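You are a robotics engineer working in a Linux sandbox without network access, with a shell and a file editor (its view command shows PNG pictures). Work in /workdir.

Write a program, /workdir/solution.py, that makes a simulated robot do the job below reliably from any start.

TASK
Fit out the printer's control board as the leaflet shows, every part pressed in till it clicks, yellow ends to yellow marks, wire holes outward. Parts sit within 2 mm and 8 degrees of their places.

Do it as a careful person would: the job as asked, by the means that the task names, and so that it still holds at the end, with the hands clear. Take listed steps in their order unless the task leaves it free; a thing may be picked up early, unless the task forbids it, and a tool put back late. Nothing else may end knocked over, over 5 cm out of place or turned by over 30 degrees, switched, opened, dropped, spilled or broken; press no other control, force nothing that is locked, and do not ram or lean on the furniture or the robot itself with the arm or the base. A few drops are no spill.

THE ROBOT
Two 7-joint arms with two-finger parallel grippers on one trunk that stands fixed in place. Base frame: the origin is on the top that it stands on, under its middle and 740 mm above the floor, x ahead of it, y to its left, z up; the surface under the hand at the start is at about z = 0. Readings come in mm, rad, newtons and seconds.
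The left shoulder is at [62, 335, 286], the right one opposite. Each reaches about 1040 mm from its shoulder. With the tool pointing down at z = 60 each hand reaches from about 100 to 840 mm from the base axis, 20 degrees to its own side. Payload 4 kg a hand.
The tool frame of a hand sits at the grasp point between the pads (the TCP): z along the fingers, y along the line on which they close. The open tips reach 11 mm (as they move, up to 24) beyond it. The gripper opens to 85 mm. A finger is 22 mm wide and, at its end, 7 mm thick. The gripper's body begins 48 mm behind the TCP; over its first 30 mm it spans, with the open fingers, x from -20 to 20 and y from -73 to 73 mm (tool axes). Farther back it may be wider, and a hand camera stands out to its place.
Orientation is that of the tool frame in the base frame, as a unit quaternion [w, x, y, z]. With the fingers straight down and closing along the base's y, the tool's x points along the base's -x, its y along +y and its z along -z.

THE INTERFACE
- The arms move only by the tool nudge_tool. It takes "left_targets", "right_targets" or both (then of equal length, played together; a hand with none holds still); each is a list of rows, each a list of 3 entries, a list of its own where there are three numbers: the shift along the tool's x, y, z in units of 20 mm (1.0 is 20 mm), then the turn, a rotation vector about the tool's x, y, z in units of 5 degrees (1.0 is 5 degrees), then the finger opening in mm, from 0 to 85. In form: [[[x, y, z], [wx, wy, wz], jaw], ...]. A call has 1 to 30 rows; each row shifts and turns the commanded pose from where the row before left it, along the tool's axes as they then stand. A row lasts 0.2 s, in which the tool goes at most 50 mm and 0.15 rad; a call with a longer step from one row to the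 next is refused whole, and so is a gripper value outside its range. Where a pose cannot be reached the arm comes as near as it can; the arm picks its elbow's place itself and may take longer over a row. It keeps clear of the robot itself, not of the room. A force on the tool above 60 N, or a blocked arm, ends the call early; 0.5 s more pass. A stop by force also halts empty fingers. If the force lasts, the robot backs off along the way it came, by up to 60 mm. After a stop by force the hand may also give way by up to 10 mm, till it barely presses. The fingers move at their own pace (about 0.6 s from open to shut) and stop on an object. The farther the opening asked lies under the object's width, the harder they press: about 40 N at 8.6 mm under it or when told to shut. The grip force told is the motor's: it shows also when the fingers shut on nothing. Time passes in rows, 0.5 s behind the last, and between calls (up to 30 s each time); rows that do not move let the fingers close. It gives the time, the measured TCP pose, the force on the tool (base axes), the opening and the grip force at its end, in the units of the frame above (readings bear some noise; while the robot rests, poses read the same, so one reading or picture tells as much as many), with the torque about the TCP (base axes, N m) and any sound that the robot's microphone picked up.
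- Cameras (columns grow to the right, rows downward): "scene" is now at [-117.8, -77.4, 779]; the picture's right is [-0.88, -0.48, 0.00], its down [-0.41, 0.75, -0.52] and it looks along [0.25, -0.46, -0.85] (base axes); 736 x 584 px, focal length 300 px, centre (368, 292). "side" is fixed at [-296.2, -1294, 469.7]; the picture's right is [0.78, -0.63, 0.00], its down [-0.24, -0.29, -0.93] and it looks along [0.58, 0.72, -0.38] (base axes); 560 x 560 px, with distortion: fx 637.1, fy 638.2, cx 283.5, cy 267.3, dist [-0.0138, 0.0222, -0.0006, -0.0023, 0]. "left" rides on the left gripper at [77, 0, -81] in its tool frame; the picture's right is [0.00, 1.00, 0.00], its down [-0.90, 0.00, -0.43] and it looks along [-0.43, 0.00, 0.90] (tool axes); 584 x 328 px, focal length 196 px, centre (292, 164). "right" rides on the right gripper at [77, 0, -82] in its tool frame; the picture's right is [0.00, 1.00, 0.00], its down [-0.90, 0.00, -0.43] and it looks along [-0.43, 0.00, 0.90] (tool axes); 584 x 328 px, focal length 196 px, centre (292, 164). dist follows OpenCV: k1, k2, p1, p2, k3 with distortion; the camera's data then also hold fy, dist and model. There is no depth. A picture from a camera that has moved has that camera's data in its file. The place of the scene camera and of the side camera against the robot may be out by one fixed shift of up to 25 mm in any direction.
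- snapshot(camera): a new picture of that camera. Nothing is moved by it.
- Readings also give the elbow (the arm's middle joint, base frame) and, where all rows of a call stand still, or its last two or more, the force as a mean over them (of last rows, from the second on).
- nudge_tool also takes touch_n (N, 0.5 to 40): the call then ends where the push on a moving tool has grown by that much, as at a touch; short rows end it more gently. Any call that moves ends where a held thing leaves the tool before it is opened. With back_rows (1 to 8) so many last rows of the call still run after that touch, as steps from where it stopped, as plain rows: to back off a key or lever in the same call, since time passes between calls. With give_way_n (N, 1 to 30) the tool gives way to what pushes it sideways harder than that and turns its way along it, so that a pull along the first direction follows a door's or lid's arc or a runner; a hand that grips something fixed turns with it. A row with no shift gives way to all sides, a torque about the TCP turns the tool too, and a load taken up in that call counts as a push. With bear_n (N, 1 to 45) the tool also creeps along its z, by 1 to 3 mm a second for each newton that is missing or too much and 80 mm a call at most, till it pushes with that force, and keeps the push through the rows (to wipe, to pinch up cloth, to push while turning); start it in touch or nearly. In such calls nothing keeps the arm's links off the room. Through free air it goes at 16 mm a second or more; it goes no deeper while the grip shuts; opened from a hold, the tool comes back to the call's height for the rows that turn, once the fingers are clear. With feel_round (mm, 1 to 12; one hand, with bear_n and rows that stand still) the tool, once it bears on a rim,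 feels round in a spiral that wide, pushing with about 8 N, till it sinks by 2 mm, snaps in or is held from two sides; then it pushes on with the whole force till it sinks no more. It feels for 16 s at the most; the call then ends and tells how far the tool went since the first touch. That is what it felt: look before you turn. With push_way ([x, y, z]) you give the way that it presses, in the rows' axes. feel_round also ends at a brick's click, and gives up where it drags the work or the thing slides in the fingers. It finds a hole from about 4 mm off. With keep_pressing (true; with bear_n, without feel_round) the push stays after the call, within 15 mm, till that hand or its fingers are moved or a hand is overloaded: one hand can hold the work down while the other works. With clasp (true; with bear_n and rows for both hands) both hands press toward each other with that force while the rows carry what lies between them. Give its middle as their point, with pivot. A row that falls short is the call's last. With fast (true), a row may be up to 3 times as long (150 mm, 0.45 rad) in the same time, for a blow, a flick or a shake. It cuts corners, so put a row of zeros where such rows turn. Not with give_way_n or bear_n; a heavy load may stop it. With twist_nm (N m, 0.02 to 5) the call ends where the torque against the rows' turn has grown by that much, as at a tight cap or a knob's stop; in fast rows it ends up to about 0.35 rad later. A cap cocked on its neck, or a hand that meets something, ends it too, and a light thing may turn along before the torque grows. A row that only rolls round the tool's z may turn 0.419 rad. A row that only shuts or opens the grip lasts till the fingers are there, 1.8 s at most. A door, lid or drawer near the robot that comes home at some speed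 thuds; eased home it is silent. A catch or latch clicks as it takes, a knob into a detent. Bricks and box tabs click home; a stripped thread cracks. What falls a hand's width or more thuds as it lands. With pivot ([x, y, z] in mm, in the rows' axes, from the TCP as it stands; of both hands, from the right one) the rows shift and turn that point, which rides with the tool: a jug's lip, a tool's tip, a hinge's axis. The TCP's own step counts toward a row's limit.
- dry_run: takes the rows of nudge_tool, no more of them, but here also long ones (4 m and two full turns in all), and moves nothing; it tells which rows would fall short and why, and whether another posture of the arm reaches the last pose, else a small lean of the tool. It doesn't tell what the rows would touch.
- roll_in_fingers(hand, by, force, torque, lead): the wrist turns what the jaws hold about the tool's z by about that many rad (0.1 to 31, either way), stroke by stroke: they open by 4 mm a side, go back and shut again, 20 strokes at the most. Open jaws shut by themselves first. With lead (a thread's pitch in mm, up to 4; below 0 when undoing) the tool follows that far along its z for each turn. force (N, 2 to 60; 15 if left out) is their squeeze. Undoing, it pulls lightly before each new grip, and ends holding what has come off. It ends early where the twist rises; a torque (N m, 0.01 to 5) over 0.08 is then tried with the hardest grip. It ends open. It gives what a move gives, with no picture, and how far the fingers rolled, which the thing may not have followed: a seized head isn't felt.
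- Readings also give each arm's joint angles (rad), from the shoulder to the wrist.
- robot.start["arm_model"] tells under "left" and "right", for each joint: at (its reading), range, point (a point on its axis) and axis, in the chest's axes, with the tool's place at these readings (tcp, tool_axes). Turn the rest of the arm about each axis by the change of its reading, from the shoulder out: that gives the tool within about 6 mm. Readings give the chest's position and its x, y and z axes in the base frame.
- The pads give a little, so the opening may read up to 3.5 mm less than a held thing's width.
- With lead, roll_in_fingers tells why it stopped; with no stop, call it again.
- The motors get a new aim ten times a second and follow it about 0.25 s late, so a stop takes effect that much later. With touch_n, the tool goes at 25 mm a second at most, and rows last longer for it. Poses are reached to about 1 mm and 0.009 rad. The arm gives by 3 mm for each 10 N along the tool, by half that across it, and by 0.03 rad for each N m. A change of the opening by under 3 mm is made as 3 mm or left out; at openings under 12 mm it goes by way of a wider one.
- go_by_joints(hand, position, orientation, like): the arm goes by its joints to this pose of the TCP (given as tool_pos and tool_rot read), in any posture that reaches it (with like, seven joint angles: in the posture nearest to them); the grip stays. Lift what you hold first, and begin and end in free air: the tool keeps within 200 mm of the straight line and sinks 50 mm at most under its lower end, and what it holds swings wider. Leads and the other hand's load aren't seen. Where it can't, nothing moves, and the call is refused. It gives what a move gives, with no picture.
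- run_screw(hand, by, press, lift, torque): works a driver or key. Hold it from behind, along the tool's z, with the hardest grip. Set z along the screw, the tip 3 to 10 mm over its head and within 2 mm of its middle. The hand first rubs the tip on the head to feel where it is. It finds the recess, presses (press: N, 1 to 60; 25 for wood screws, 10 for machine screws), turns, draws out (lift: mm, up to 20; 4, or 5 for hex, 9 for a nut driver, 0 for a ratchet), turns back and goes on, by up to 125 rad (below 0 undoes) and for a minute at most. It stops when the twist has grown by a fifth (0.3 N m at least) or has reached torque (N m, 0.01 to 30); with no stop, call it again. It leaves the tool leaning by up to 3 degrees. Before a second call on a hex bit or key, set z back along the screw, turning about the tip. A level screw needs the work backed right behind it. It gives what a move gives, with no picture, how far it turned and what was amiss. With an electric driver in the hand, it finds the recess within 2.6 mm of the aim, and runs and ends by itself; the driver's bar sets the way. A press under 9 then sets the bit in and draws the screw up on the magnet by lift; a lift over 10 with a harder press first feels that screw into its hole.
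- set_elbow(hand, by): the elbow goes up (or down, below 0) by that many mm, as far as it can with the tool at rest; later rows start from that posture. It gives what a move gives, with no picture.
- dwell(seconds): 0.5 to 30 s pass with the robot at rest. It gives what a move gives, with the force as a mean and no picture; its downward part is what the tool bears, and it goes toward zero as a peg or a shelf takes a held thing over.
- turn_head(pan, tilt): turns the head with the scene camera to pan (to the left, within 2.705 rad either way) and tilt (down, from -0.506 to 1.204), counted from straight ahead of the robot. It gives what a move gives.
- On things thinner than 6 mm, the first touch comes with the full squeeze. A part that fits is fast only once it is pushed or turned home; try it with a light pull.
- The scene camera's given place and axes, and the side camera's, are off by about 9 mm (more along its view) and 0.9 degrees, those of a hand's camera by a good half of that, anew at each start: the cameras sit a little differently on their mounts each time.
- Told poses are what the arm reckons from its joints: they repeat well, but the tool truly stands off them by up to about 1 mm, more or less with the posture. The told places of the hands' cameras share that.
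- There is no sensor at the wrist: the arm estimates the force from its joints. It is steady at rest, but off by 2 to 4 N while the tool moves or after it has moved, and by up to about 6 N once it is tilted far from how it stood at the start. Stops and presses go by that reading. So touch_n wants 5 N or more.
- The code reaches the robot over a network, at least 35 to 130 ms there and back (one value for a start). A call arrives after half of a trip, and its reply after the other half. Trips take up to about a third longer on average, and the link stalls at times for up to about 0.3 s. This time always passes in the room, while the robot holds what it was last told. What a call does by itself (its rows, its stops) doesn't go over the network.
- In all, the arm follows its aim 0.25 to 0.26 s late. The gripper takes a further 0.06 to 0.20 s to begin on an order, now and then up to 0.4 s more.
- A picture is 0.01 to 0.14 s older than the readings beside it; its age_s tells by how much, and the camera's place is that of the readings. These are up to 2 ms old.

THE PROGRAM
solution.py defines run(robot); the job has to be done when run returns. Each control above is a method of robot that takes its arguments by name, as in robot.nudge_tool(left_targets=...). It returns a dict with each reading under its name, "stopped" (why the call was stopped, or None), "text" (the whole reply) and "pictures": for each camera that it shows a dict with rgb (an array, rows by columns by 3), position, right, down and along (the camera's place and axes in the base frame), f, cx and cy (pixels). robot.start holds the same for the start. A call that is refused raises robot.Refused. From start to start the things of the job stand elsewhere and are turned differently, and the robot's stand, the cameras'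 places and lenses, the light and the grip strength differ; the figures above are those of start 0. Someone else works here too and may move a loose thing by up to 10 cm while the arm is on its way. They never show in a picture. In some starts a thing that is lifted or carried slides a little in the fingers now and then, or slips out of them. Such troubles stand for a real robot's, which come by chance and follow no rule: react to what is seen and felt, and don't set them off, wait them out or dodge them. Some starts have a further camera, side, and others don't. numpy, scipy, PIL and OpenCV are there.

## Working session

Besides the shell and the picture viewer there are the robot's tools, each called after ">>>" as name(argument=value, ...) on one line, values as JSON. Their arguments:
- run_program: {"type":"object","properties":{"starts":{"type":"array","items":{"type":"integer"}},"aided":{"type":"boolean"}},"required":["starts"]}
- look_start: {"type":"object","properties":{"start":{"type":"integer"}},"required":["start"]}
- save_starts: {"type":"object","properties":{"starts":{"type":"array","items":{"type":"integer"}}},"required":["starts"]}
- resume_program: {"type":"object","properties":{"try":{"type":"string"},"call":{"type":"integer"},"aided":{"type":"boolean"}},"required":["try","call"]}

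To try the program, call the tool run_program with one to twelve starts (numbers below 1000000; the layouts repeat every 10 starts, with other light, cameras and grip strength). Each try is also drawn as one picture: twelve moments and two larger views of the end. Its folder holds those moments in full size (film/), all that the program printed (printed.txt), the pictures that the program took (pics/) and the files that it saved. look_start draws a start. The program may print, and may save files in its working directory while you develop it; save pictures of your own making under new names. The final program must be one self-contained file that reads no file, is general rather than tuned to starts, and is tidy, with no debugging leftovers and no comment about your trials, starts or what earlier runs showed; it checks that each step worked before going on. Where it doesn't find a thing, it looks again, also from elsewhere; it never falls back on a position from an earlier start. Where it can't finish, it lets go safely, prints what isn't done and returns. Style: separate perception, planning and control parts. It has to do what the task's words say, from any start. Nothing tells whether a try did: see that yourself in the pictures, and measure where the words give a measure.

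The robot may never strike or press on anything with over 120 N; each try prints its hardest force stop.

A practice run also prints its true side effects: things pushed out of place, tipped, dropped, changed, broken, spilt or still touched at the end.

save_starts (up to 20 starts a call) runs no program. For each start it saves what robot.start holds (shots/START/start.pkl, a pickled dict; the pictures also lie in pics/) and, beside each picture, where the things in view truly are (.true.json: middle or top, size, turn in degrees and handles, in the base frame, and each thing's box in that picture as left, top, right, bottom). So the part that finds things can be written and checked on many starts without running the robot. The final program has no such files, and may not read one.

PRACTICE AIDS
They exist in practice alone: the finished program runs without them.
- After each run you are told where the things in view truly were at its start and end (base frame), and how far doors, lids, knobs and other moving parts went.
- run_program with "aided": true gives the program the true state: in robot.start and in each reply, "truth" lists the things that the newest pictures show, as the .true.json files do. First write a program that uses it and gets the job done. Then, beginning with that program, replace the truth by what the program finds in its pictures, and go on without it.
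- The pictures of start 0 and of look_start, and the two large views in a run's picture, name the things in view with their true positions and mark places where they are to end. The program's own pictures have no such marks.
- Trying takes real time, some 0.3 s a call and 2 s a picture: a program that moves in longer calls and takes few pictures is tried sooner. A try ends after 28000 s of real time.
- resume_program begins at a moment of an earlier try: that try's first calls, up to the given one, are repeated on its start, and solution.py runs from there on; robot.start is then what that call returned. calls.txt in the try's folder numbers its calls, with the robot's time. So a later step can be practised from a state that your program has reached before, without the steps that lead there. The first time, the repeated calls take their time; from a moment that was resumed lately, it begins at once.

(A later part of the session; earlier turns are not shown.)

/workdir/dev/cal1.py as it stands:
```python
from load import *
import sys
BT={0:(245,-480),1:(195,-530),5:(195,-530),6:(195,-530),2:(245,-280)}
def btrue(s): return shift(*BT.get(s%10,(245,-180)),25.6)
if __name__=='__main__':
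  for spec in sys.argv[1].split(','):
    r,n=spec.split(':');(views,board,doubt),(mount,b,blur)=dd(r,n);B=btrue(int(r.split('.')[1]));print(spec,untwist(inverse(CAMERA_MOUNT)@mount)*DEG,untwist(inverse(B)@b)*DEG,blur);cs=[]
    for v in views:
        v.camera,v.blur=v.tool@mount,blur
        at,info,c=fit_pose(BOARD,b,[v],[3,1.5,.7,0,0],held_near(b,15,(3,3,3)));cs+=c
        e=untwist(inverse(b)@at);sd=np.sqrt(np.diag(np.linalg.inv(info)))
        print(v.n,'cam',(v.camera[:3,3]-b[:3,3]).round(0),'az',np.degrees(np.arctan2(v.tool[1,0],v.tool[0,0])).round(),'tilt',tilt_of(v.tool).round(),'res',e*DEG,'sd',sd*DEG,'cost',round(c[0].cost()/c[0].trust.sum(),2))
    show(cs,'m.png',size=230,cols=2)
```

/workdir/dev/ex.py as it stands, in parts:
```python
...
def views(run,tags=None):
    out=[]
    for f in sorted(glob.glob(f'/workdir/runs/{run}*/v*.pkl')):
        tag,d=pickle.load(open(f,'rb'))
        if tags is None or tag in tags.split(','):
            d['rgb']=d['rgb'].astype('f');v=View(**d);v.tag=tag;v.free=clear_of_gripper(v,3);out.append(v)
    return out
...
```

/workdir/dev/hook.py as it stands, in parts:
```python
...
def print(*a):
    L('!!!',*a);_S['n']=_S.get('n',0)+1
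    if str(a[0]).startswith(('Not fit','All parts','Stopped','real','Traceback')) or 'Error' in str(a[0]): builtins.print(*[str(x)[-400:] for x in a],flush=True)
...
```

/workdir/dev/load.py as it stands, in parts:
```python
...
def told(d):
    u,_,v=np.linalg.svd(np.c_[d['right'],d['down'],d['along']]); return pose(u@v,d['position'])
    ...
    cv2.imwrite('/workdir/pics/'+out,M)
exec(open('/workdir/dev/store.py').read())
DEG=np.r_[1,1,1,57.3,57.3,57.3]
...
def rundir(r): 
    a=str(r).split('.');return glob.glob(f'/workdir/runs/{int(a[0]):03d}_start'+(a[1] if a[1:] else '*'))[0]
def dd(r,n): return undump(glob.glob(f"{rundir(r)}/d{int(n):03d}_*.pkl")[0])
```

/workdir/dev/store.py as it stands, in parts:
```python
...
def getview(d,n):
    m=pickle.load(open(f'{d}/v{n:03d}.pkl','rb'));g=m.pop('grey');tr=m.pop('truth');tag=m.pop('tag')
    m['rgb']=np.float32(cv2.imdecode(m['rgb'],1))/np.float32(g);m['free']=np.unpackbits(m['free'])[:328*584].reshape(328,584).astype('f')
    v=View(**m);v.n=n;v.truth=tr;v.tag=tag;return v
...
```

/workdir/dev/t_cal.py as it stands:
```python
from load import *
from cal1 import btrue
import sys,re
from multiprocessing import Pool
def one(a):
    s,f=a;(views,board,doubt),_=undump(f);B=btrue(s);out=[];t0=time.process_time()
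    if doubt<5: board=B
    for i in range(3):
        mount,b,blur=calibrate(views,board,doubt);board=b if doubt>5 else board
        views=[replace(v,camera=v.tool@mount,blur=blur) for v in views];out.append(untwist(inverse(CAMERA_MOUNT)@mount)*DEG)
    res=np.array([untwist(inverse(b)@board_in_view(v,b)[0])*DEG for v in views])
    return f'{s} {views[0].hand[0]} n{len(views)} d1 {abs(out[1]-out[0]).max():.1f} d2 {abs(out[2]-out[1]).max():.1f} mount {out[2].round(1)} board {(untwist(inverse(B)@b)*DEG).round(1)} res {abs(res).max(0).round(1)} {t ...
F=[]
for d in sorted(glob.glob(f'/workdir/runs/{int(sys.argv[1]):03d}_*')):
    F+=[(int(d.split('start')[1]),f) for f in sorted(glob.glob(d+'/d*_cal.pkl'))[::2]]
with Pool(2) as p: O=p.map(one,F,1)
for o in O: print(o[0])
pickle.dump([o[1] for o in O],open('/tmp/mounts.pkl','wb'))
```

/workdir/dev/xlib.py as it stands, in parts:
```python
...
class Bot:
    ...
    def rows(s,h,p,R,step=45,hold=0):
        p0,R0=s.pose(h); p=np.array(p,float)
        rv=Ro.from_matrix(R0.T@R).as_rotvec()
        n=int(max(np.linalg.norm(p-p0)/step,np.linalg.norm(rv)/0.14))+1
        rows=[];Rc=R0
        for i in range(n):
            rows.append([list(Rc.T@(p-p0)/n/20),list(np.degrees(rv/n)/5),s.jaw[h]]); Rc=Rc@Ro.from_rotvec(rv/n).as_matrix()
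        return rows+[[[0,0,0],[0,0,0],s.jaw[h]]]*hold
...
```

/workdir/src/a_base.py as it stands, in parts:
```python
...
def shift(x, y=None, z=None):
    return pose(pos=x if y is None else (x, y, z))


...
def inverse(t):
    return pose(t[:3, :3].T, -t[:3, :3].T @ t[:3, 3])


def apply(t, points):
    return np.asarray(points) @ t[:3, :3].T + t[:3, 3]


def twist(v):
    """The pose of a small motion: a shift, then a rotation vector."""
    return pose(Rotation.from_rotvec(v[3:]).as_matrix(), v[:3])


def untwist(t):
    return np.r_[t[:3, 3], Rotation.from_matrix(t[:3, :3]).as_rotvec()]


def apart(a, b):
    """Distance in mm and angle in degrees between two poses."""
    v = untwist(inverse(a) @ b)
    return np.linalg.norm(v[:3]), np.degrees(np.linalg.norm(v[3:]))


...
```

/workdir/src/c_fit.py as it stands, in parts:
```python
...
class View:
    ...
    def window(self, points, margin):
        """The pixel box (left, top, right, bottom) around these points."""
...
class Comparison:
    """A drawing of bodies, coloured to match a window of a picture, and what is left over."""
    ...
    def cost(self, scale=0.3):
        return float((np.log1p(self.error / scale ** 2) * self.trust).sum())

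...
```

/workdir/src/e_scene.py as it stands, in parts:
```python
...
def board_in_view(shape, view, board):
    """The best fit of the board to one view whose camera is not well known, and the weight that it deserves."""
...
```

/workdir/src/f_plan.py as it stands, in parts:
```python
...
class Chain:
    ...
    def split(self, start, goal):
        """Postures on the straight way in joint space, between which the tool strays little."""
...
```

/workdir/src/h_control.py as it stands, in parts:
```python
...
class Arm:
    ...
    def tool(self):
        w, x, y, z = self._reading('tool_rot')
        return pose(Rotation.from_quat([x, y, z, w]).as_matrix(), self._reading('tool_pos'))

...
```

View /workdir/pics/m.png

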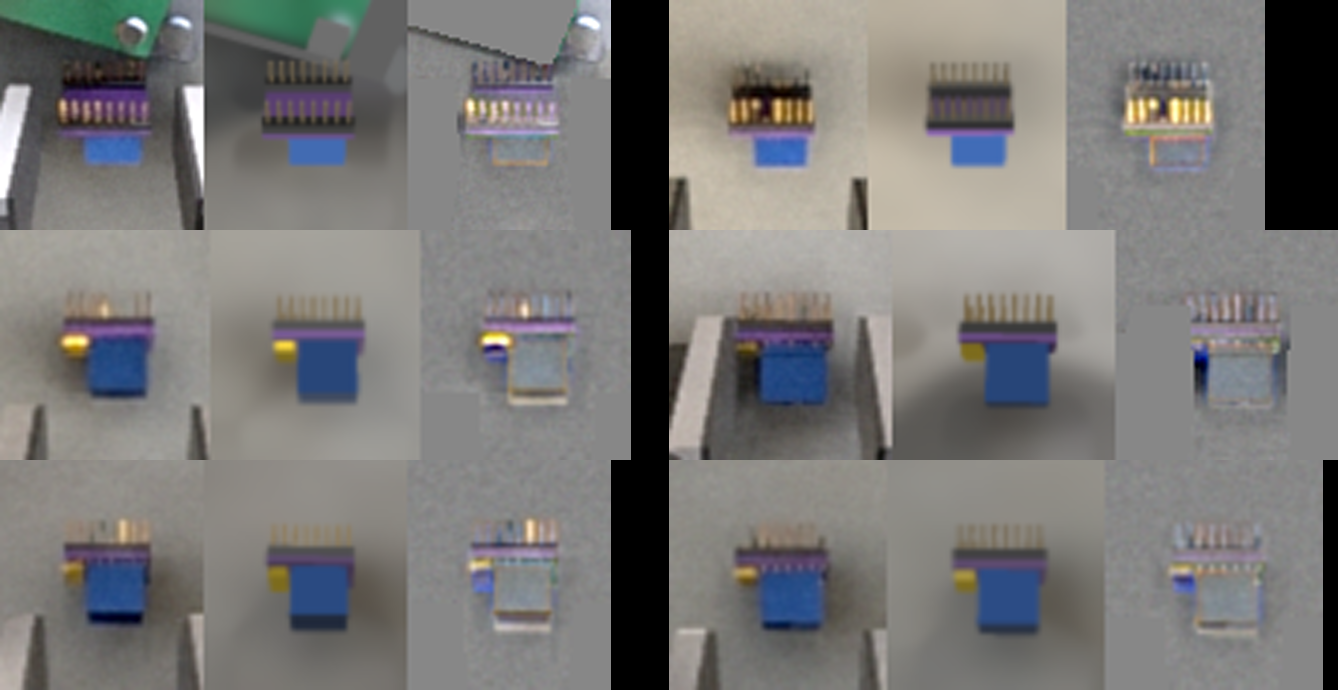

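```bash
cd /workdir/dev; ls ../runs/019_start29 | grep -v "^[vd][0-9]"; ls ../runs/019_start29/pics | head -3; cat $(ls ../runs/019_start29/pics/*right*.json | head -1) | head -c 700; echo; cat > /tmp/t.py <<'EOF'
import sys;sys.path.insert(0,'/workdir/dev')
from load import *
r=sys.argv[1];d=rundir(r)
(shape,views,board,doubt),(mount,b2,blur)=dd(r,2)
TB=shift(*np.round(b2[:2,3]/5)*5,25.6)
print('mount',untwist(inverse(CAMERA_MOUNT)@mount)*DEG)
def rep(v,tag):
    v=replace(v,camera=v.tool@mount,blur=blur);at,w=board_in_view(shape,v,TB)
    C=TB@inverse(at)@v.camera   # camera pose as the board shows it
    e=untwist(inverse(v.camera)@C)*DEG;cov=np.linalg.inv(w.T@w)
    print(v.n,tag[:12],'tilt %2.0f az %4.0f d %.0f'%(np.degrees(np.arccos(-v.tool[2,2])),np.degrees(np.arctan2(v.tool[1,0],v.tool[0,0])),np.linalg.norm(v.camera[:3,3]-TB[:3,3])),'cam err',e,' board err',(untwist(inverse(TB)@at)*DEG),'f',v.f)
for v in views: rep(v,'cal')
for f in sorted(glob.glob(d+'/v*.pkl'))[12:125]:
    m=pickle.load(open(f,'rb'))
    if m['hand']==views[0].hand and '_aim' in m['tag']: rep(getview(d,int(f[-7:-4])),m['tag'])
EOF
python3 /tmp/t.py 19.29
```

```text
calls.txt
film
film.png
log.txt
pics
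printed.txt
solution.py
000_left.json
000_left.png
000_right.json
{"position": [366.4, -315.0, 367.0], "right": [0.0006, 1.0, -0.0025], "down": [0.9025, 0.0006, 0.4307], "along": [0.4307, -0.0025, -0.9025], "f": 196.1, "cx": 292.0, "cy": 164.0, "age_s": 0.044}
mount [  1.31  -9.08 -12.65   0.39  -0.11  -0.17]Traceback (most recent call last):
  File "/tmp/t.py", line 12, in <module>
    for v in views: rep(v,'cal')
                    ~~~^^^^^^^^^
  File "/tmp/t.py", line 11, in rep
    print(v.n,tag[:12],'tilt %2.0f az %4.0f d %.0f'%(np.degrees(np.arccos(-v.tool[2,2])),np.degrees(np.arctan2(v.tool[1,0],v.tool[0,0])),np.linalg.norm(v.camera[:3,3]-TB[:3,3])),'cam err',e,' board err',(untwist(inverse(TB)@at)*DEG),'f',v.f)
          ^^^
AttributeError: 'View' object has no attribute 'n'
```

```bash
cd /workdir/dev; sed -i "s/print(v.n,tag/print(getattr(v,'n',0),tag/" /tmp/t.py; cp /tmp/t.py t_cal.py; python3 t_cal.py 19.29; python3 t_cal.py 19.28 | head -24
```

```text
mount [  1.31  -9.08 -12.65   0.39  -0.11  -0.17]
0 cal tilt 26 az  -60 d 187 cam err [-0.11  2.29  1.18  0.01 -0.05  0.11]  board err [ 1.   -2.02  1.2  -0.02  0.05  0.11] f 196.1
0 cal tilt 20 az   60 d 188 cam err [-1.06 -1.01 -0.29 -0.08  0.2   0.27]  board err [-0.16 -0.71  0.35  0.24  0.25  0.04] f 196.1
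0 cal tilt 20 az  150 d 235 cam err [ 1.39 -0.66 -0.26  0.12 -0.32 -0.05]  board err [ 0.94 -0.59  0.5   0.17 -0.24  0.19] f 196.1
0 cal tilt  0 az -150 d 300 cam err [-1.77 -1.45 -0.41 -0.47  0.33  0.23]  board err [-0.67 -0.68 -0.04 -0.58  0.2   0.07] f 196.1
0 cal tilt 20 az   -0 d 233 cam err [ 0.09  1.02 -0.9   0.4  -0.12  0.03]  board err [-1.33 -0.35 -0.53 -0.06  0.4   0.11] f 196.1
0 cal tilt  0 az  -90 d 182 cam err [ 0.73 -0.06 -0.19 -0.1  -0.28 -0.  ]  board err [-0.13 -0.2  -0.2  -0.1   0.26  0.12] f 196.1
0 _aim<_insert tilt 12 az  180 d 187 cam err [-0.55  0.88  0.18 -0.13  0.19  0.14]  board err [-1.38 -0.07 -0.31 -0.21  0.13  0.09] f 196.1
0 _aim<_insert tilt 12 az -180 d 172 cam err [-0.71  1.11  0.34 -0.09  0.22  0.16]  board err [-1.51  0.04 -0.24 -0.26  0.08  0.1 ] f 196.1
0 _aim<_insert tilt 28 az   90 d 156 cam err [-0.18 -0.87 -1.02  0.04  0.03  0.13]  board err [ 0.04 -1.46  0.24 -0.04  0.13  0.06] f 196.1
0 _aim<_insert tilt 28 az   89 d 145 cam err [-0.35 -0.71 -1.2   0.06  0.07  0.18]  board err [ 0.12 -1.51  0.07 -0.06  0.19  0.05] f 196.1
0 _aim<_insert tilt 43 az   90 d 140 cam err [-0.13 -1.49 -1.78  0.07  0.05  0.18]  board err [-0.06 -2.31  0.98 -0.07  0.19  0.02] f 196.1
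0 _aim<_insert tilt 43 az   91 d 131 cam err [-0.26 -0.38 -0.34  0.29 -0.12  0.27]  board err [ 0.49 -0.89  0.93 -0.29  0.21  0.21] f 196.1
0 _aim<_insert tilt 37 az   90 d 170 cam err [-0.67 -1.55 -1.96 -0.01  0.18  0.2 ]  board err [ 0.1  -2.38  0.61  0.01  0.26 -0.07] f 196.1
0 _aim<_insert tilt 37 az   90 d 162 cam err [-0.69 -1.31 -2.07 -0.05  0.23  0.15]  board err [ 0.07 -2.3   0.25  0.05  0.24 -0.13] f 196.1
0 _aim<_insert tilt 44 az   90 d 165 cam err [-0.52 -1.81 -2.4  -0.06  0.23  0.11]  board err [-0.13 -2.69  0.8   0.06  0.19 -0.17] f 196.1
0 _aim<_insert tilt 44 az   90 d 158 cam err [-0.64 -1.54 -2.7  -0.09  0.29  0.07]  board err [-0.14 -2.82  0.35  0.09  0.16 -0.24] f 196.1
mount [-1.21 -1.37 -6.99  0.01 -0.01  0.44]
0 cal tilt 20 az   60 d 188 cam err [-0.71 -0.03  0.24 -0.05  0.13  0.58]  board err [-0.07  0.39  0.08  0.29  0.42  0.32] f 196.1
0 cal tilt 25 az  -60 d 186 cam err [ 0.07  0.39  0.16  0.19 -0.11  0.33]  board err [-0.03  0.21 -0.04  0.11  0.19  0.33] f 196.1
0 cal tilt  0 az  180 d 233 cam err [ 0.34  0.07 -0.28  0.01 -0.22  0.26]  board err [ 0.1   0.19 -0.28  0.09 -0.01  0.33] f 196.1
0 cal tilt 20 az  120 d 234 cam err [ 0.76 -1.07  0.42 -0.31 -0.33  0.15]  board err [-0.03  0.73  0.47  0.32  0.04  0.34] f 196.1
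0 cal tilt 20 az   -0 d 233 cam err [ 0.41  2.05  0.53  0.49 -0.12  0.35]  board err [ 0.05  0.41 -0.2   0.17  0.49  0.33] f 196.1
0 cal tilt  0 az -120 d 234 cam err [ 1.52 -1.89 -0.88 -0.37 -0.49  0.14]  board err [ 0.12  0.61 -0.19 -0.13  0.52  0.34] f 196.1
0 _aim<_insert tilt 36 az   91 d 125 cam err [ 0.18  0.11  0.54 -0.11 -0.12  0.34]  board err [-0.21  0.53  0.16  0.11  0.24  0.27] f 196.1
0 _aim<_insert tilt 36 az   91 d 114 cam err [-0.11 -0.07  0.38 -0.08 -0.16  0.33]  board err [0.24 0.22 0.26 0.08 0.22 0.3 ] f 196.1
0 _aim<_insert tilt 37 az   91 d 144 cam err [-0.15  0.18  0.44 -0.05 -0.13  0.38]  board err [0.26 0.37 0.13 0.05 0.28 0.29] f 196.1
0 _aim<_insert tilt 37 az   91 d 134 cam err [-0.06  0.13  0.33 -0.1  -0.13  0.36]  board err [0.27 0.29 0.03 0.1  0.26 0.29] f 196.1
0 _aim<_insert tilt 38 az   91 d 193 cam err [ 0.09 -0.28  0.51 -0.16 -0.17  0.3 ]  board err [0.44 0.4  0.14 0.16 0.2  0.28] f 196.1
0 _aim<_insert tilt 38 az   91 d 186 cam err [ 0.05 -0.49  0.57 -0.16 -0.13  0.15]  board err [0.38 0.38 0.26 0.16 0.08 0.18] f 196.1
0 _aim<_insert tilt 45 az   91 d 218 cam err [-0.1  -1.29  0.63 -0.37 -0.15  0.11]  board err [0.67 0.5  0.16 0.36 0.06 0.18] f 196.1
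0 _aim<_insert tilt 45 az   90 d 212 cam err [-0.74 -1.19  0.04 -0.46  0.1   0.32]  board err [ 0.5   0.04 -0.28  0.46  0.34  0.02] f 196.1
0 _aim<_insert tilt 20 az   90 d 197 cam err [ 0.48  0.11  0.31 -0.08 -0.19  0.25]  board err [ 0.24  0.49 -0.07  0.07  0.05  0.31] f 196.1
0 _aim<_insert tilt 20 az   90 d 186 cam err [ 0.37  0.4   0.56  0.08 -0.11  0.29]  board err [ 0.14  0.57  0.29 -0.08  0.13  0.28] f 196.1
0 _aim<_insert tilt 21 az   90 d 214 cam err [ 1.04 -0.05  0.69 -0.06 -0.41  0.18]  board err [ 0.6   0.64  0.35  0.06 -0.15  0.43] f 196.1
0 _aim<_insert tilt 21 az   90 d 206 cam err [ 0.05 -0.35  0.43 -0.17 -0.1   0.28]  board err [0.53 0.4  0.01 0.17 0.14 0.27] f 196.1
0 _aim<_insert tilt 21 az   90 d 235 cam err [ 2.05  0.9   0.86  0.11 -0.81 -0.06]  board err [ 1.09  1.07  0.39 -0.11 -0.6   0.54] f 196.1
0 _aim<_insert tilt 21 az   90 d 227 cam err [ 1.05 -1.01  0.67 -0.27 -0.51  0.07]  board err [ 0.94  0.29  0.29  0.26 -0.3   0.41] f 196.1
```

```bash
cd /workdir/dev; for d in ../runs/019_start2*; do echo -n "${d: -2} "; grep "   final" $d/log.txt | sed 's/[][]/ /g' | awk '{printf "%s ", $4}'; echo; done; cat > /tmp/t.py <<'EOF'
import sys;sys.path.insert(0,'/workdir/dev')
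from load import *
for r in sys.argv[1:]:
  d=rundir(r)
  (shape,views,board,doubt),(mount,b2,blur)=dd(r,2)
  TB=shift(*np.round(b2[:2,3]/5)*5,25.6);n0=len(views)
  for f in sorted(glob.glob(d+'/v*.pkl'))[12:125]:
    m=pickle.load(open(f,'rb'))
    if m['hand']==views[0].hand and '_aim' in m['tag']: views.append(getview(d,int(f[-7:-4])))
  views=views[:n0]+views[n0::2][:8]
  seen=[]
  for v in views:
    v=replace(v,camera=v.tool@mount,blur=blur);seen.append((v,*board_in_view(shape,v,TB)))
  for name,S,zd in (('cal only',seen[:n0],.15),('cal only, z free',seen[:n0],5),('all',seen,.15),('all, z free',seen,5)):
    doubts = np.r_[8, 8, 8, 0.01, 0.01, 0.01, 20, 20, zd, 0.002, 0.002, .1]
    def misfit(x):
        mount, at = CAMERA_MOUNT @ twist(x[:6]), TB @ twist(x[6:])
        return np.concatenate([x / doubts] + [w @ untwist(inverse(v.tool @ mount @ inverse(v.camera) @ fit) @ at) for v, fit, w in S])
    s=least_squares(misfit, np.zeros(12), x_scale=doubts, loss='cauchy', f_scale=4);print(r,name,s.x[:6]*DEG,s.x[6:]*DEG,round(s.cost))
EOF
cp /tmp/t.py t_cal2.py; python3 t_cal2.py 19.29 19.28 > /tmp/a.txt & python3 t_cal2.py 19.25 19.21; wait; cat /tmp/a.txt
```

```text
20 -1.9 -3.7 -0.8 -3.2 -2.6 -1.4 -0.7 -2.7 0.2 -1.7 0.1 -0.7 -0.4 0.4 0.1 
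21 -2.9 -2.5 -0.4 -3.2 -0.6 -0. -3.1 -0.6 -3.3 -0.6 -0.4 0.1 -0.1 -1.1 
22 -3.1 0.1 -2.2 -3.5 -0.5 -0.2 -0.3 1.8 4.1 1.9 1.7 0.2 0.1 -0.1 
23 -0.3 -3.6 -3.7 -3.6 -4.2 -1.6 -2.2 -2.6 -0.4 1.6 -0.1 -1. -1. -1.6 3.6 
24 -3.6 -3.8 -1.2 -0. -2.8 -1.7 -1.2 0.2 -0.9 1. -0.1 -1.8 -0.2 
25 0.4 -0.3 -0.2 -0.1 -3. 0.2 -4.1 -1.1 -0.3 -0. -1.6 -2. 3.9 
26 -0.6 -2.1 -2.7 -2.6 -1.8 -2.5 -3.1 -3.2 -0. -0.5 -0.3 0.2 1.1 0.5 -0.2 
27 -2.7 -0.2 -3.5 -0.6 -1.5 -1.6 -2.8 -0.5 1.1 0.2 -0.6 -0.8 0.8 
28 -1. -4.3 -2.3 -5. -3.4 -2.1 -2.9 -3.9 0.9 -0.6 -0.2 -0.5 -1.6 -2.5 -0.5 
29 1.6 -0.3 -0. -2.6 -5. -0.2 -1.3 
19.25 cal only [-2.    2.76  3.21  0.   -0.47 -0.04] [ 0.41  0.08  0.02  0.04  0.04 -0.2 ] 2
19.25 cal only, z free [-1.99  2.92  2.86  0.   -0.47 -0.04] [ 0.39  0.01  0.43  0.04  0.04 -0.19] 2
19.25 all [-1.87  2.87  3.18  0.04 -0.44 -0.15] [ 0.46  0.14  0.04  0.06  0.02 -0.08] 4
19.25 all, z free [-1.85  3.11  2.82  0.05 -0.46 -0.11] [ 0.45  0.03  0.48  0.06  0.02 -0.13] 4
19.21 cal only [ 0.03  1.69 -1.7  -0.24 -0.2  -0.27] [ 0.48 -0.02 -0.02  0.05  0.13 -0.28] 4
19.21 cal only, z free [ 0.03  1.58 -1.45 -0.24 -0.2  -0.27] [ 0.5   0.03 -0.3   0.05  0.13 -0.28] 4
19.21 all [ 0.04  1.71 -1.66 -0.22 -0.2  -0.27] [ 0.48 -0.02 -0.02  0.06  0.12 -0.27] 4
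19.21 all, z free [ 0.03  1.59 -1.49 -0.23 -0.2  -0.28] [ 0.49  0.03 -0.22  0.06  0.12 -0.26] 4
19.29 cal only [  1.32  -9.08 -12.65   0.39  -0.11  -0.17] [ 0.08 -0.77  0.07 -0.01  0.07  0.1 ] 15
19.29 cal only, z free [  1.08  -7.01 -16.04   0.37  -0.07  -0.19] [ 0.05 -0.06  4.09 -0.01  0.08  0.14] 8
19.29 all [  1.59  -9.49 -13.06   0.33  -0.34   0.29] [-0.18 -1.03  0.18 -0.04 -0.01 -0.42] 25
19.29 all, z free [  1.06  -6.99 -16.09   0.37  -0.06  -0.1 ] [-0.06 -0.09  4.05 -0.03  0.08  0.03] 9
19.28 cal only [-1.21 -1.37 -6.98  0.01 -0.01  0.45] [ 0.03  0.38 -0.    0.08  0.13  0.32] 5
19.28 cal only, z free [-1.21 -1.39 -6.95  0.01 -0.01  0.45] [ 0.03  0.37 -0.04  0.08  0.13  0.32] 5
19.28 all [-0.88 -1.38 -6.84  0.01 -0.19  0.63] [ 0.09  0.43 -0.01  0.08  0.06  0.08] 11
19.28 all, z free [-0.86 -1.46 -6.74  0.   -0.19  0.63] [ 0.09  0.39 -0.13  0.08  0.06  0.07] 11
```

```bash
cd /workdir/dev; grep "_get_round" ../runs/019_start29/log.txt | cut -c1-110 | awk '{print}' | head -40; cat > /tmp/t.py <<'EOF'
import sys;sys.path.insert(0,'/workdir/dev')
from load import *
for r in sys.argv[1:]:
  d=rundir(r)
  (shape,views,board,doubt),(mount,b2,blur)=dd(r,2)
  TB=shift(*np.round(b2[:2,3]/5)*5,25.6);n0=len(views)
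  for k in (.97,.985,1,1.015,1.03):
    seen=[];cs=[]
    for v in views:
        v=replace(v,camera=v.tool@mount,blur=blur,f=v.f*k);seen.append((v,*board_in_view(shape,v,TB)))
        at=seen[-1][1];cs.append(Comparison(v,replace(v,f=v.f/k).window(apply(TB,shape.outline),4),[(shape,at)]).cost())
    for zd in (.15,5):
      doubts = np.r_[8, 8, 8, 0.01, 0.01, 0.01, 20, 20, zd, 0.002, 0.002, .1]
      def misfit(x):
        mount, at = CAMERA_MOUNT @ twist(x[:6]), TB @ twist(x[6:])
        return np.concatenate([x / doubts] + [w @ untwist(inverse(v.tool @ mount @ inverse(v.camera) @ fit) @ at) for v, fit, w in seen])
      s=least_squares(misfit, np.zeros(12), x_scale=doubts, loss='cauchy', f_scale=4);print(r,k,round(sum(cs)),s.x[:6]*DEG,s.x[6:]*DEG,round(s.cost,1))
EOF
python3 /tmp/t.py 19.29
```

```text
    #70 194 nu7 r [ 150.8 -116.5   36.2] F [-1.2 -0.1  0.7] g 32.4 {'touch_n': 11}   feel_along<_get_round
    #120 331 nu7 r [ 337.2 -338.4   27.8] F [-0.7 -0.8  1.1] g 27.2 {'touch_n': 11}   feel_along<_get_round
    #139 371 nu7 r [391.4 -40.6  28.3] F [ 0.7 -0.2  0.9] g 27.2 {'touch_n': 11}   feel_along<_get_round
    #171 437 nu7 r [ 357.4 -327.4   37.5] F [-1.5  0.5  1. ] g 23.2 {'touch_n': 11}   feel_along<_get_round
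    #199 495 nu7 r [ 388.  -124.7   32.7] F [0.6 0.7 1.1] g 32.0 {'touch_n': 11}   feel_along<_get_round
    #221 534 nu7 r [ 334.8 -256.    28.3] F [-1.5  0.   1. ] g 35.6 {'touch_n': 11}   feel_along<_get_round
    #254 602 nu7 r [  23.7 -490.5   21.9] F [ 0.8 -1.1  2.4] g 25.6 {'touch_n': 11}   feel_along<_get_round
    #337 779 nu7 l [ 342.2 -374.2   29.3] F [1.4 0.9 2.6] g 32.8 {'touch_n': 11}   feel_along<_get_round
    #381 875 nu7 l [ 75.3 -92.   28.2] F [1.6 0.2 1.5] g 32.8 {'touch_n': 11}   feel_along<_get_round
    #408 927 nu7 r [338.6 -81.6  27. ] F [ 0.5  1.3 -0.9] g 32.4 {'touch_n': 11}   feel_along<_get_round
    #429 965 nu7 r [371.9 -47.4  24.5] F [-1.1  0.8  3.1] g 25.2 {'touch_n': 11}   feel_along<_get_round
    #482 1080 nu7 r [ 174.2 -369.5   37.4] F [ 0.3 -0.1 -0.8] g 32.0 {'touch_n': 11}   feel_along<_get_round
    #506 1119 nu7 r [ 345.3 -355.9   22.3] F [ 1.5 -0.7  1. ] g 25.2 {'touch_n': 11}   feel_along<_get_round
    #584 1263 nu7 r [ 346.1 -353.4   24.7] F [1.1 0.4 0.8] g 24.4 {'touch_n': 11}   feel_along<_get_round
    #646 1381 nu7 r [370.3 -43.   23.3] F [-1.9  1.6  2.4] g 24.8 {'touch_n': 11}   feel_along<_get_round
    #684 1444 nu7 r [ 353.4 -334.8   26.2] F [-1.   1.1  0.8] g 32.4 {'touch_n': 11}   feel_along<_get_round
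    #709 1503 nu7 r [ 377.4 -118.8   27. ] F [-1.5  0.6  1.1] g 32.4 {'touch_n': 11}   feel_along<_get_round
    #731 1545 nu7 l [377.9 -65.1  22.1] F [-0.3  0.8  0.6] g 24.8 {'touch_n': 11}   feel_along<_get_round
    #1495 3273 nu7 r [349.3  12.4  26.2] F [-0.2  1.1  2.1] g 31.2 {'touch_n': 11}   feel_along<_get_round
    #1513 3305 nu7 r [ 375.1 -102.    24. ] F [-1.9  1.5  3.2] g 31.2 {'touch_n': 11}   feel_along<_get_round
    #1562 3396 nu7 l [ 251.  -585.5   23.4] F [ 2.3 -0.1  1.5] g 30.8 {'touch_n': 11}   feel_along<_get_round
    #1605 3467 nu7 r [136.5 192.3  28.2] F [-0.6  0.3  0.2] g 30.8 {'touch_n': 11}   feel_along<_get_round
    #1652 3551 nu7 l [ 240.5 -350.    39.1] F [ 2.2 -0.5  0. ] g 36.8 {'touch_n': 11}   feel_along<_get_round
    #2155 4540 nu7 r [305.6  64.9  27.4] F [ 1.1  1.2 -0.1] g 26.0 {'touch_n': 11}   feel_along<_get_round
    #2185 4601 nu7 r [ 362.2 -186.7   28.3] F [0.  1.9 1.4] g 25.2 {'touch_n': 11}   feel_along<_get_round
    #2201 4624 nu7 r [ 379.3 -127.9   28.1] F [-1.   0.8  1.6] g 25.6 {'touch_n': 11}   feel_along<_get_round
    #2249 4718 nu7 r [380.9  25.9  26.2] F [ 1.4 -0.4  0.4] g 25.2 {'touch_n': 11}   feel_along<_get_round
    #2282 4785 nu7 r [416.7 230.7  28.9] F [ 1.3 -0.2  2.1] g 35.6 {'touch_n': 11}   feel_along<_get_round
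    #2307 4831 nu7 r [ 382.3 -187.    27.2] F [0.1 0.4 2. ] g 26.0 {'touch_n': 11}   feel_along<_get_round
    #2325 4872 nu7 r [ 377.2 -176.8   28.2] F [-0.2  0.6  1.2] g 26.0 {'touch_n': 11}   feel_along<_get_round
19.29 0.97 18270 [ 1.15 -9.2  -7.53  0.35 -0.07 -0.11] [-0.06 -0.86  0.08  0.03  0.09  0.05] 16.4
19.29 0.97 18270 [  0.94  -7.2  -10.81   0.32  -0.03  -0.13] [-0.08 -0.14  3.98  0.03  0.1   0.08] 9.3
19.29 0.985 17885 [  1.19  -9.12 -10.09   0.38  -0.08  -0.12] [ 0.   -0.81  0.07  0.01  0.07  0.07] 14.3
19.29 0.985 17885 [  0.96  -7.07 -13.43   0.35  -0.04  -0.14] [-0.01 -0.1   4.03  0.01  0.08  0.1 ] 7.2
19.29 1 17794 [  1.32  -9.08 -12.65   0.39  -0.11  -0.17] [ 0.08 -0.77  0.07 -0.01  0.07  0.1 ] 15.1
19.29 1 17794 [  1.08  -7.01 -16.04   0.37  -0.07  -0.19] [ 0.05 -0.06  4.09 -0.01  0.08  0.14] 8.0
19.29 1.015 17865 [  1.42  -9.05 -15.19   0.4   -0.14  -0.19] [ 0.16 -0.74  0.07 -0.03  0.06  0.12] 18.2
19.29 1.015 17865 [  1.17  -6.98 -18.61   0.38  -0.09  -0.21] [ 0.12 -0.04  4.1  -0.03  0.07  0.15] 11.3
19.29 1.03 18335 [  1.47  -8.99 -17.72   0.42  -0.15  -0.2 ] [ 0.24 -0.71  0.07 -0.03  0.05  0.12] 23.3
19.29 1.03 18335 [  1.2   -6.9  -21.21   0.4   -0.11  -0.21] [ 0.17 -0.01  4.17 -0.04  0.06  0.16] 16.6
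```

```bash
cd /workdir/dev; cat > t_off.py <<'EOF'
from load import *
import re,sys
for d in sorted(glob.glob('/workdir/runs/'+sys.argv[1])):
    last={};rows={'l':[],'r':[]}
    for line in open(d+'/log.txt'):
        m=re.match(r'\s+#\d+ \d+ \S+ ([lr]) \[([^\]]*)\]',line)
        if m: last[m[1]]=np.array(m[2].split(),float)
        m=re.match(r'\s+view (\d+)',line)
        if m and int(m[1])<200:
            v=pickle.load(open(d+f'/v{int(m[1]):03d}.pkl','rb'));h=v['hand'][0]
            if h in last: rows[h].append((v['tool'],last[h]-v['tool'][:3,3]))
    for h,R in rows.items():
        if len(R)<8: continue
        A=np.vstack([np.c_[T[:3,:3],np.eye(3)] for T,_ in R]);b=np.concatenate([e for _,e in R]);x=np.linalg.lstsq(A,b,rcond=None)[0]
        print(d[-2:],h,len(R),'tool',x[:3],'base',x[3:],'rms before %.2f after %.2f'%(b.std(),(A@x-b).std()))
EOF
python3 t_off.py '019_*'
```

```text
20 l 20 tool [-0.3  -0.02 -0.18] base [-0.06 -0.23 -0.09] rms before 0.40 after 0.35
20 r 179 tool [ 0.09 -0.06 -0.  ] base [-0.03 -0.01  0.01] rms before 0.23 after 0.22
21 l 41 tool [ 0.12  0.03 -0.04] base [-0.01 -0.01  0.05] rms before 0.33 after 0.32
21 r 158 tool [ 0.08  0.05 -0.02] base [ 0.03 -0.    0.02] rms before 0.26 after 0.25
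22 l 12 tool [ 0.04 -0.05 -0.15] base [-0.1  -0.02 -0.14] rms before 0.15 after 0.12
22 r 187 tool [0.05 0.03 0.03] base [-0.01 -0.01  0.02] rms before 0.21 after 0.21
23 l 31 tool [ 0.76  0.08 -1.23] base [ 0.14  0.29 -1.16] rms before 0.63 after 0.27
23 r 168 tool [0.06 0.05 0.04] base [ 0.02 -0.03  0.08] rms before 0.21 after 0.20
24 l 11 tool [-0.02 -0.01 -0.09] base [-0.09  0.01 -0.16] rms before 0.21 after 0.20
24 r 188 tool [ 0.05 -0.07  0.01] base [0.   0.   0.01] rms before 0.20 after 0.20
25 l 10 tool [-0.11  0.03  0.31] base [0.08 0.19 0.29] rms before 0.23 after 0.22
25 r 189 tool [ 0.05 -0.06  0.01] base [-0.04  0.02 -0.01] rms before 0.19 after 0.18
26 l 11 tool [0.06 0.07 0.28] base [0.07 0.27 0.18] rms before 0.21 after 0.19
26 r 188 tool [ 0.08 -0.04 -0.01] base [-0.02  0.01 -0.02] rms before 0.26 after 0.25
27 l 13 tool [0.13 0.02 0.04] base [ 0.02 -0.02 -0.07] rms before 0.23 after 0.21
27 r 186 tool [ 0.06  0.06 -0.02] base [-0.04 -0.02 -0.05] rms before 0.22 after 0.21
28 l 35 tool [ 0.11 -0.05  0.19] base [-0.01 -0.06  0.08] rms before 0.23 after 0.21
28 r 164 tool [ 0.04 -0.04  0.01] base [ 0.03 -0.03  0.03] rms before 0.23 after 0.23
29 l 15 tool [-0.01  0.01 -0.19] base [ 0.1  -0.03 -0.2 ] rms before 0.22 after 0.21
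29 r 184 tool [ 1.73  0.05 -3.48] base [ 0.15  0.08 -3.34] rms before 1.31 after 0.28
```

```bash
cd /workdir/dev; ls ../runs/019_start29/pics | wc -l; ls ../runs/019_start29/pics | sed -n '7,12p'; head -5 ../runs/019_start29/calls.txt | cut -c1-200; cat > t_off.py <<'EOF'
from load import *
import re,sys,json
for d in sorted(glob.glob('/workdir/runs/'+sys.argv[1])):
    last={};rows={'l':[],'r':[]};J={h:[json.load(open(f)) for f in sorted(glob.glob(d+f'/pics/*_{h}.json'))] for h in HANDS}
    for line in open(d+'/log.txt'):
        m=re.match(r'\s+#\d+ \d+ \S+ ([lr]) \[([^\]]*)\]',line)
        if m: last[m[1]]=np.array(m[2].split(),float)
        m=re.match(r'\s+view (\d+)',line)
        if m and int(m[1])<200:
            v=pickle.load(open(d+f'/v{int(m[1]):03d}.pkl','rb'));h=v['hand'][0]
            C=[told(j)@inverse(CAMERA_MOUNT) for j in J[v['hand']]];T=min(C,key=lambda T:apart(T,v['tool'])[1]*50+apart(T,v['tool'])[0]/10)
            if h in last and apart(T,v['tool'])[1]<1e-3: rows[h].append((T,last[h]-T[:3,3]))
    for h,R in rows.items():
        if len(R)<8: continue
        A=np.vstack([np.c_[T[:3,:3],np.eye(3)] for T,_ in R]);b=np.concatenate([e for _,e in R]);x=np.linalg.lstsq(A,b,rcond=None)[0]
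        print(d[-2:],h,len(R),'tool',x[:3],'base',x[3:],'rms before %.2f after %.2f'%(b.std(),(A@x-b).std()))
EOF
python3 t_off.py '019_*'
```

```text
1222
000_side.json
000_side.png
012_right.json
012_right.png
014_right.json
014_right.png
1 0.8 s nudge_tool
2 7.8 s go_by_joints
3 14.8 s go_by_joints
4 15.6 s nudge_tool
5 23.7 s go_by_joints
20 l 20 tool [-0.34 -0.1  -0.32] base [-0.24 -0.51 -0.02] rms before 0.49 after 0.37
20 r 179 tool [ 0.09 -0.06 -0.01] base [-0.97  0.03  0.33] rms before 0.60 after 0.22
21 l 41 tool [0.11 0.05 0.  ] base [0.48 0.08 0.03] rms before 0.39 after 0.33
21 r 158 tool [ 0.08  0.06 -0.03] base [ 0.95 -0.7   0.34] rms before 0.75 after 0.25
22 l 12 tool [-0.01 -0.11 -0.18] base [-0.39  0.5  -0.19] rms before 0.41 after 0.14
22 r 187 tool [0.06 0.03 0.03] base [0.31 1.3  0.41] rms before 0.51 after 0.21
23 l 31 tool [ 0.74  0.03 -1.46] base [ 0.31  0.   -0.13] rms before 0.82 after 0.20
23 r 168 tool [0.06 0.05 0.04] base [ 0.55 -0.7   0.34] rms before 0.58 after 0.20
24 l 11 tool [-0.02 -0.02 -0.06] base [ 0.32 -0.08 -0.03] rms before 0.27 after 0.21
24 r 188 tool [ 0.05 -0.08  0.02] base [ 0.41 -0.78  0.33] rms before 0.58 after 0.20
25 l 10 tool [-0.09 -0.    0.35] base [0.69 0.26 0.17] rms before 0.43 after 0.27
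25 r 189 tool [ 0.05 -0.07  0.  ] base [ 0.93 -0.84  0.4 ] rms before 0.78 after 0.18
26 l 11 tool [0.12 0.08 0.04] base [-0.64  0.11 -0.03] rms before 0.42 after 0.23
26 r 188 tool [ 0.07 -0.05 -0.02] base [-0.68  1.18  0.39] rms before 0.81 after 0.25
27 l 13 tool [0.14 0.03 0.03] base [-0.44  0.18 -0.02] rms before 0.35 after 0.23
27 r 186 tool [ 0.07  0.06 -0.01] base [-0.14  1.17  0.31] rms before 0.58 after 0.21
28 l 35 tool [ 0.14 -0.02  0.19] base [0.04 0.64 0.09] rms before 0.37 after 0.21
28 r 164 tool [ 0.05 -0.04 -0.  ] base [1.19 0.85 0.41] rms before 0.39 after 0.23
29 l 15 tool [ 0.01  0.06 -0.22] base [ 0.44  0.48 -0.32] rms before 0.38 after 0.22
29 r 184 tool [ 1.74  0.05 -3.52] base [1.09 0.03 0.31] rms before 1.97 after 0.26
```

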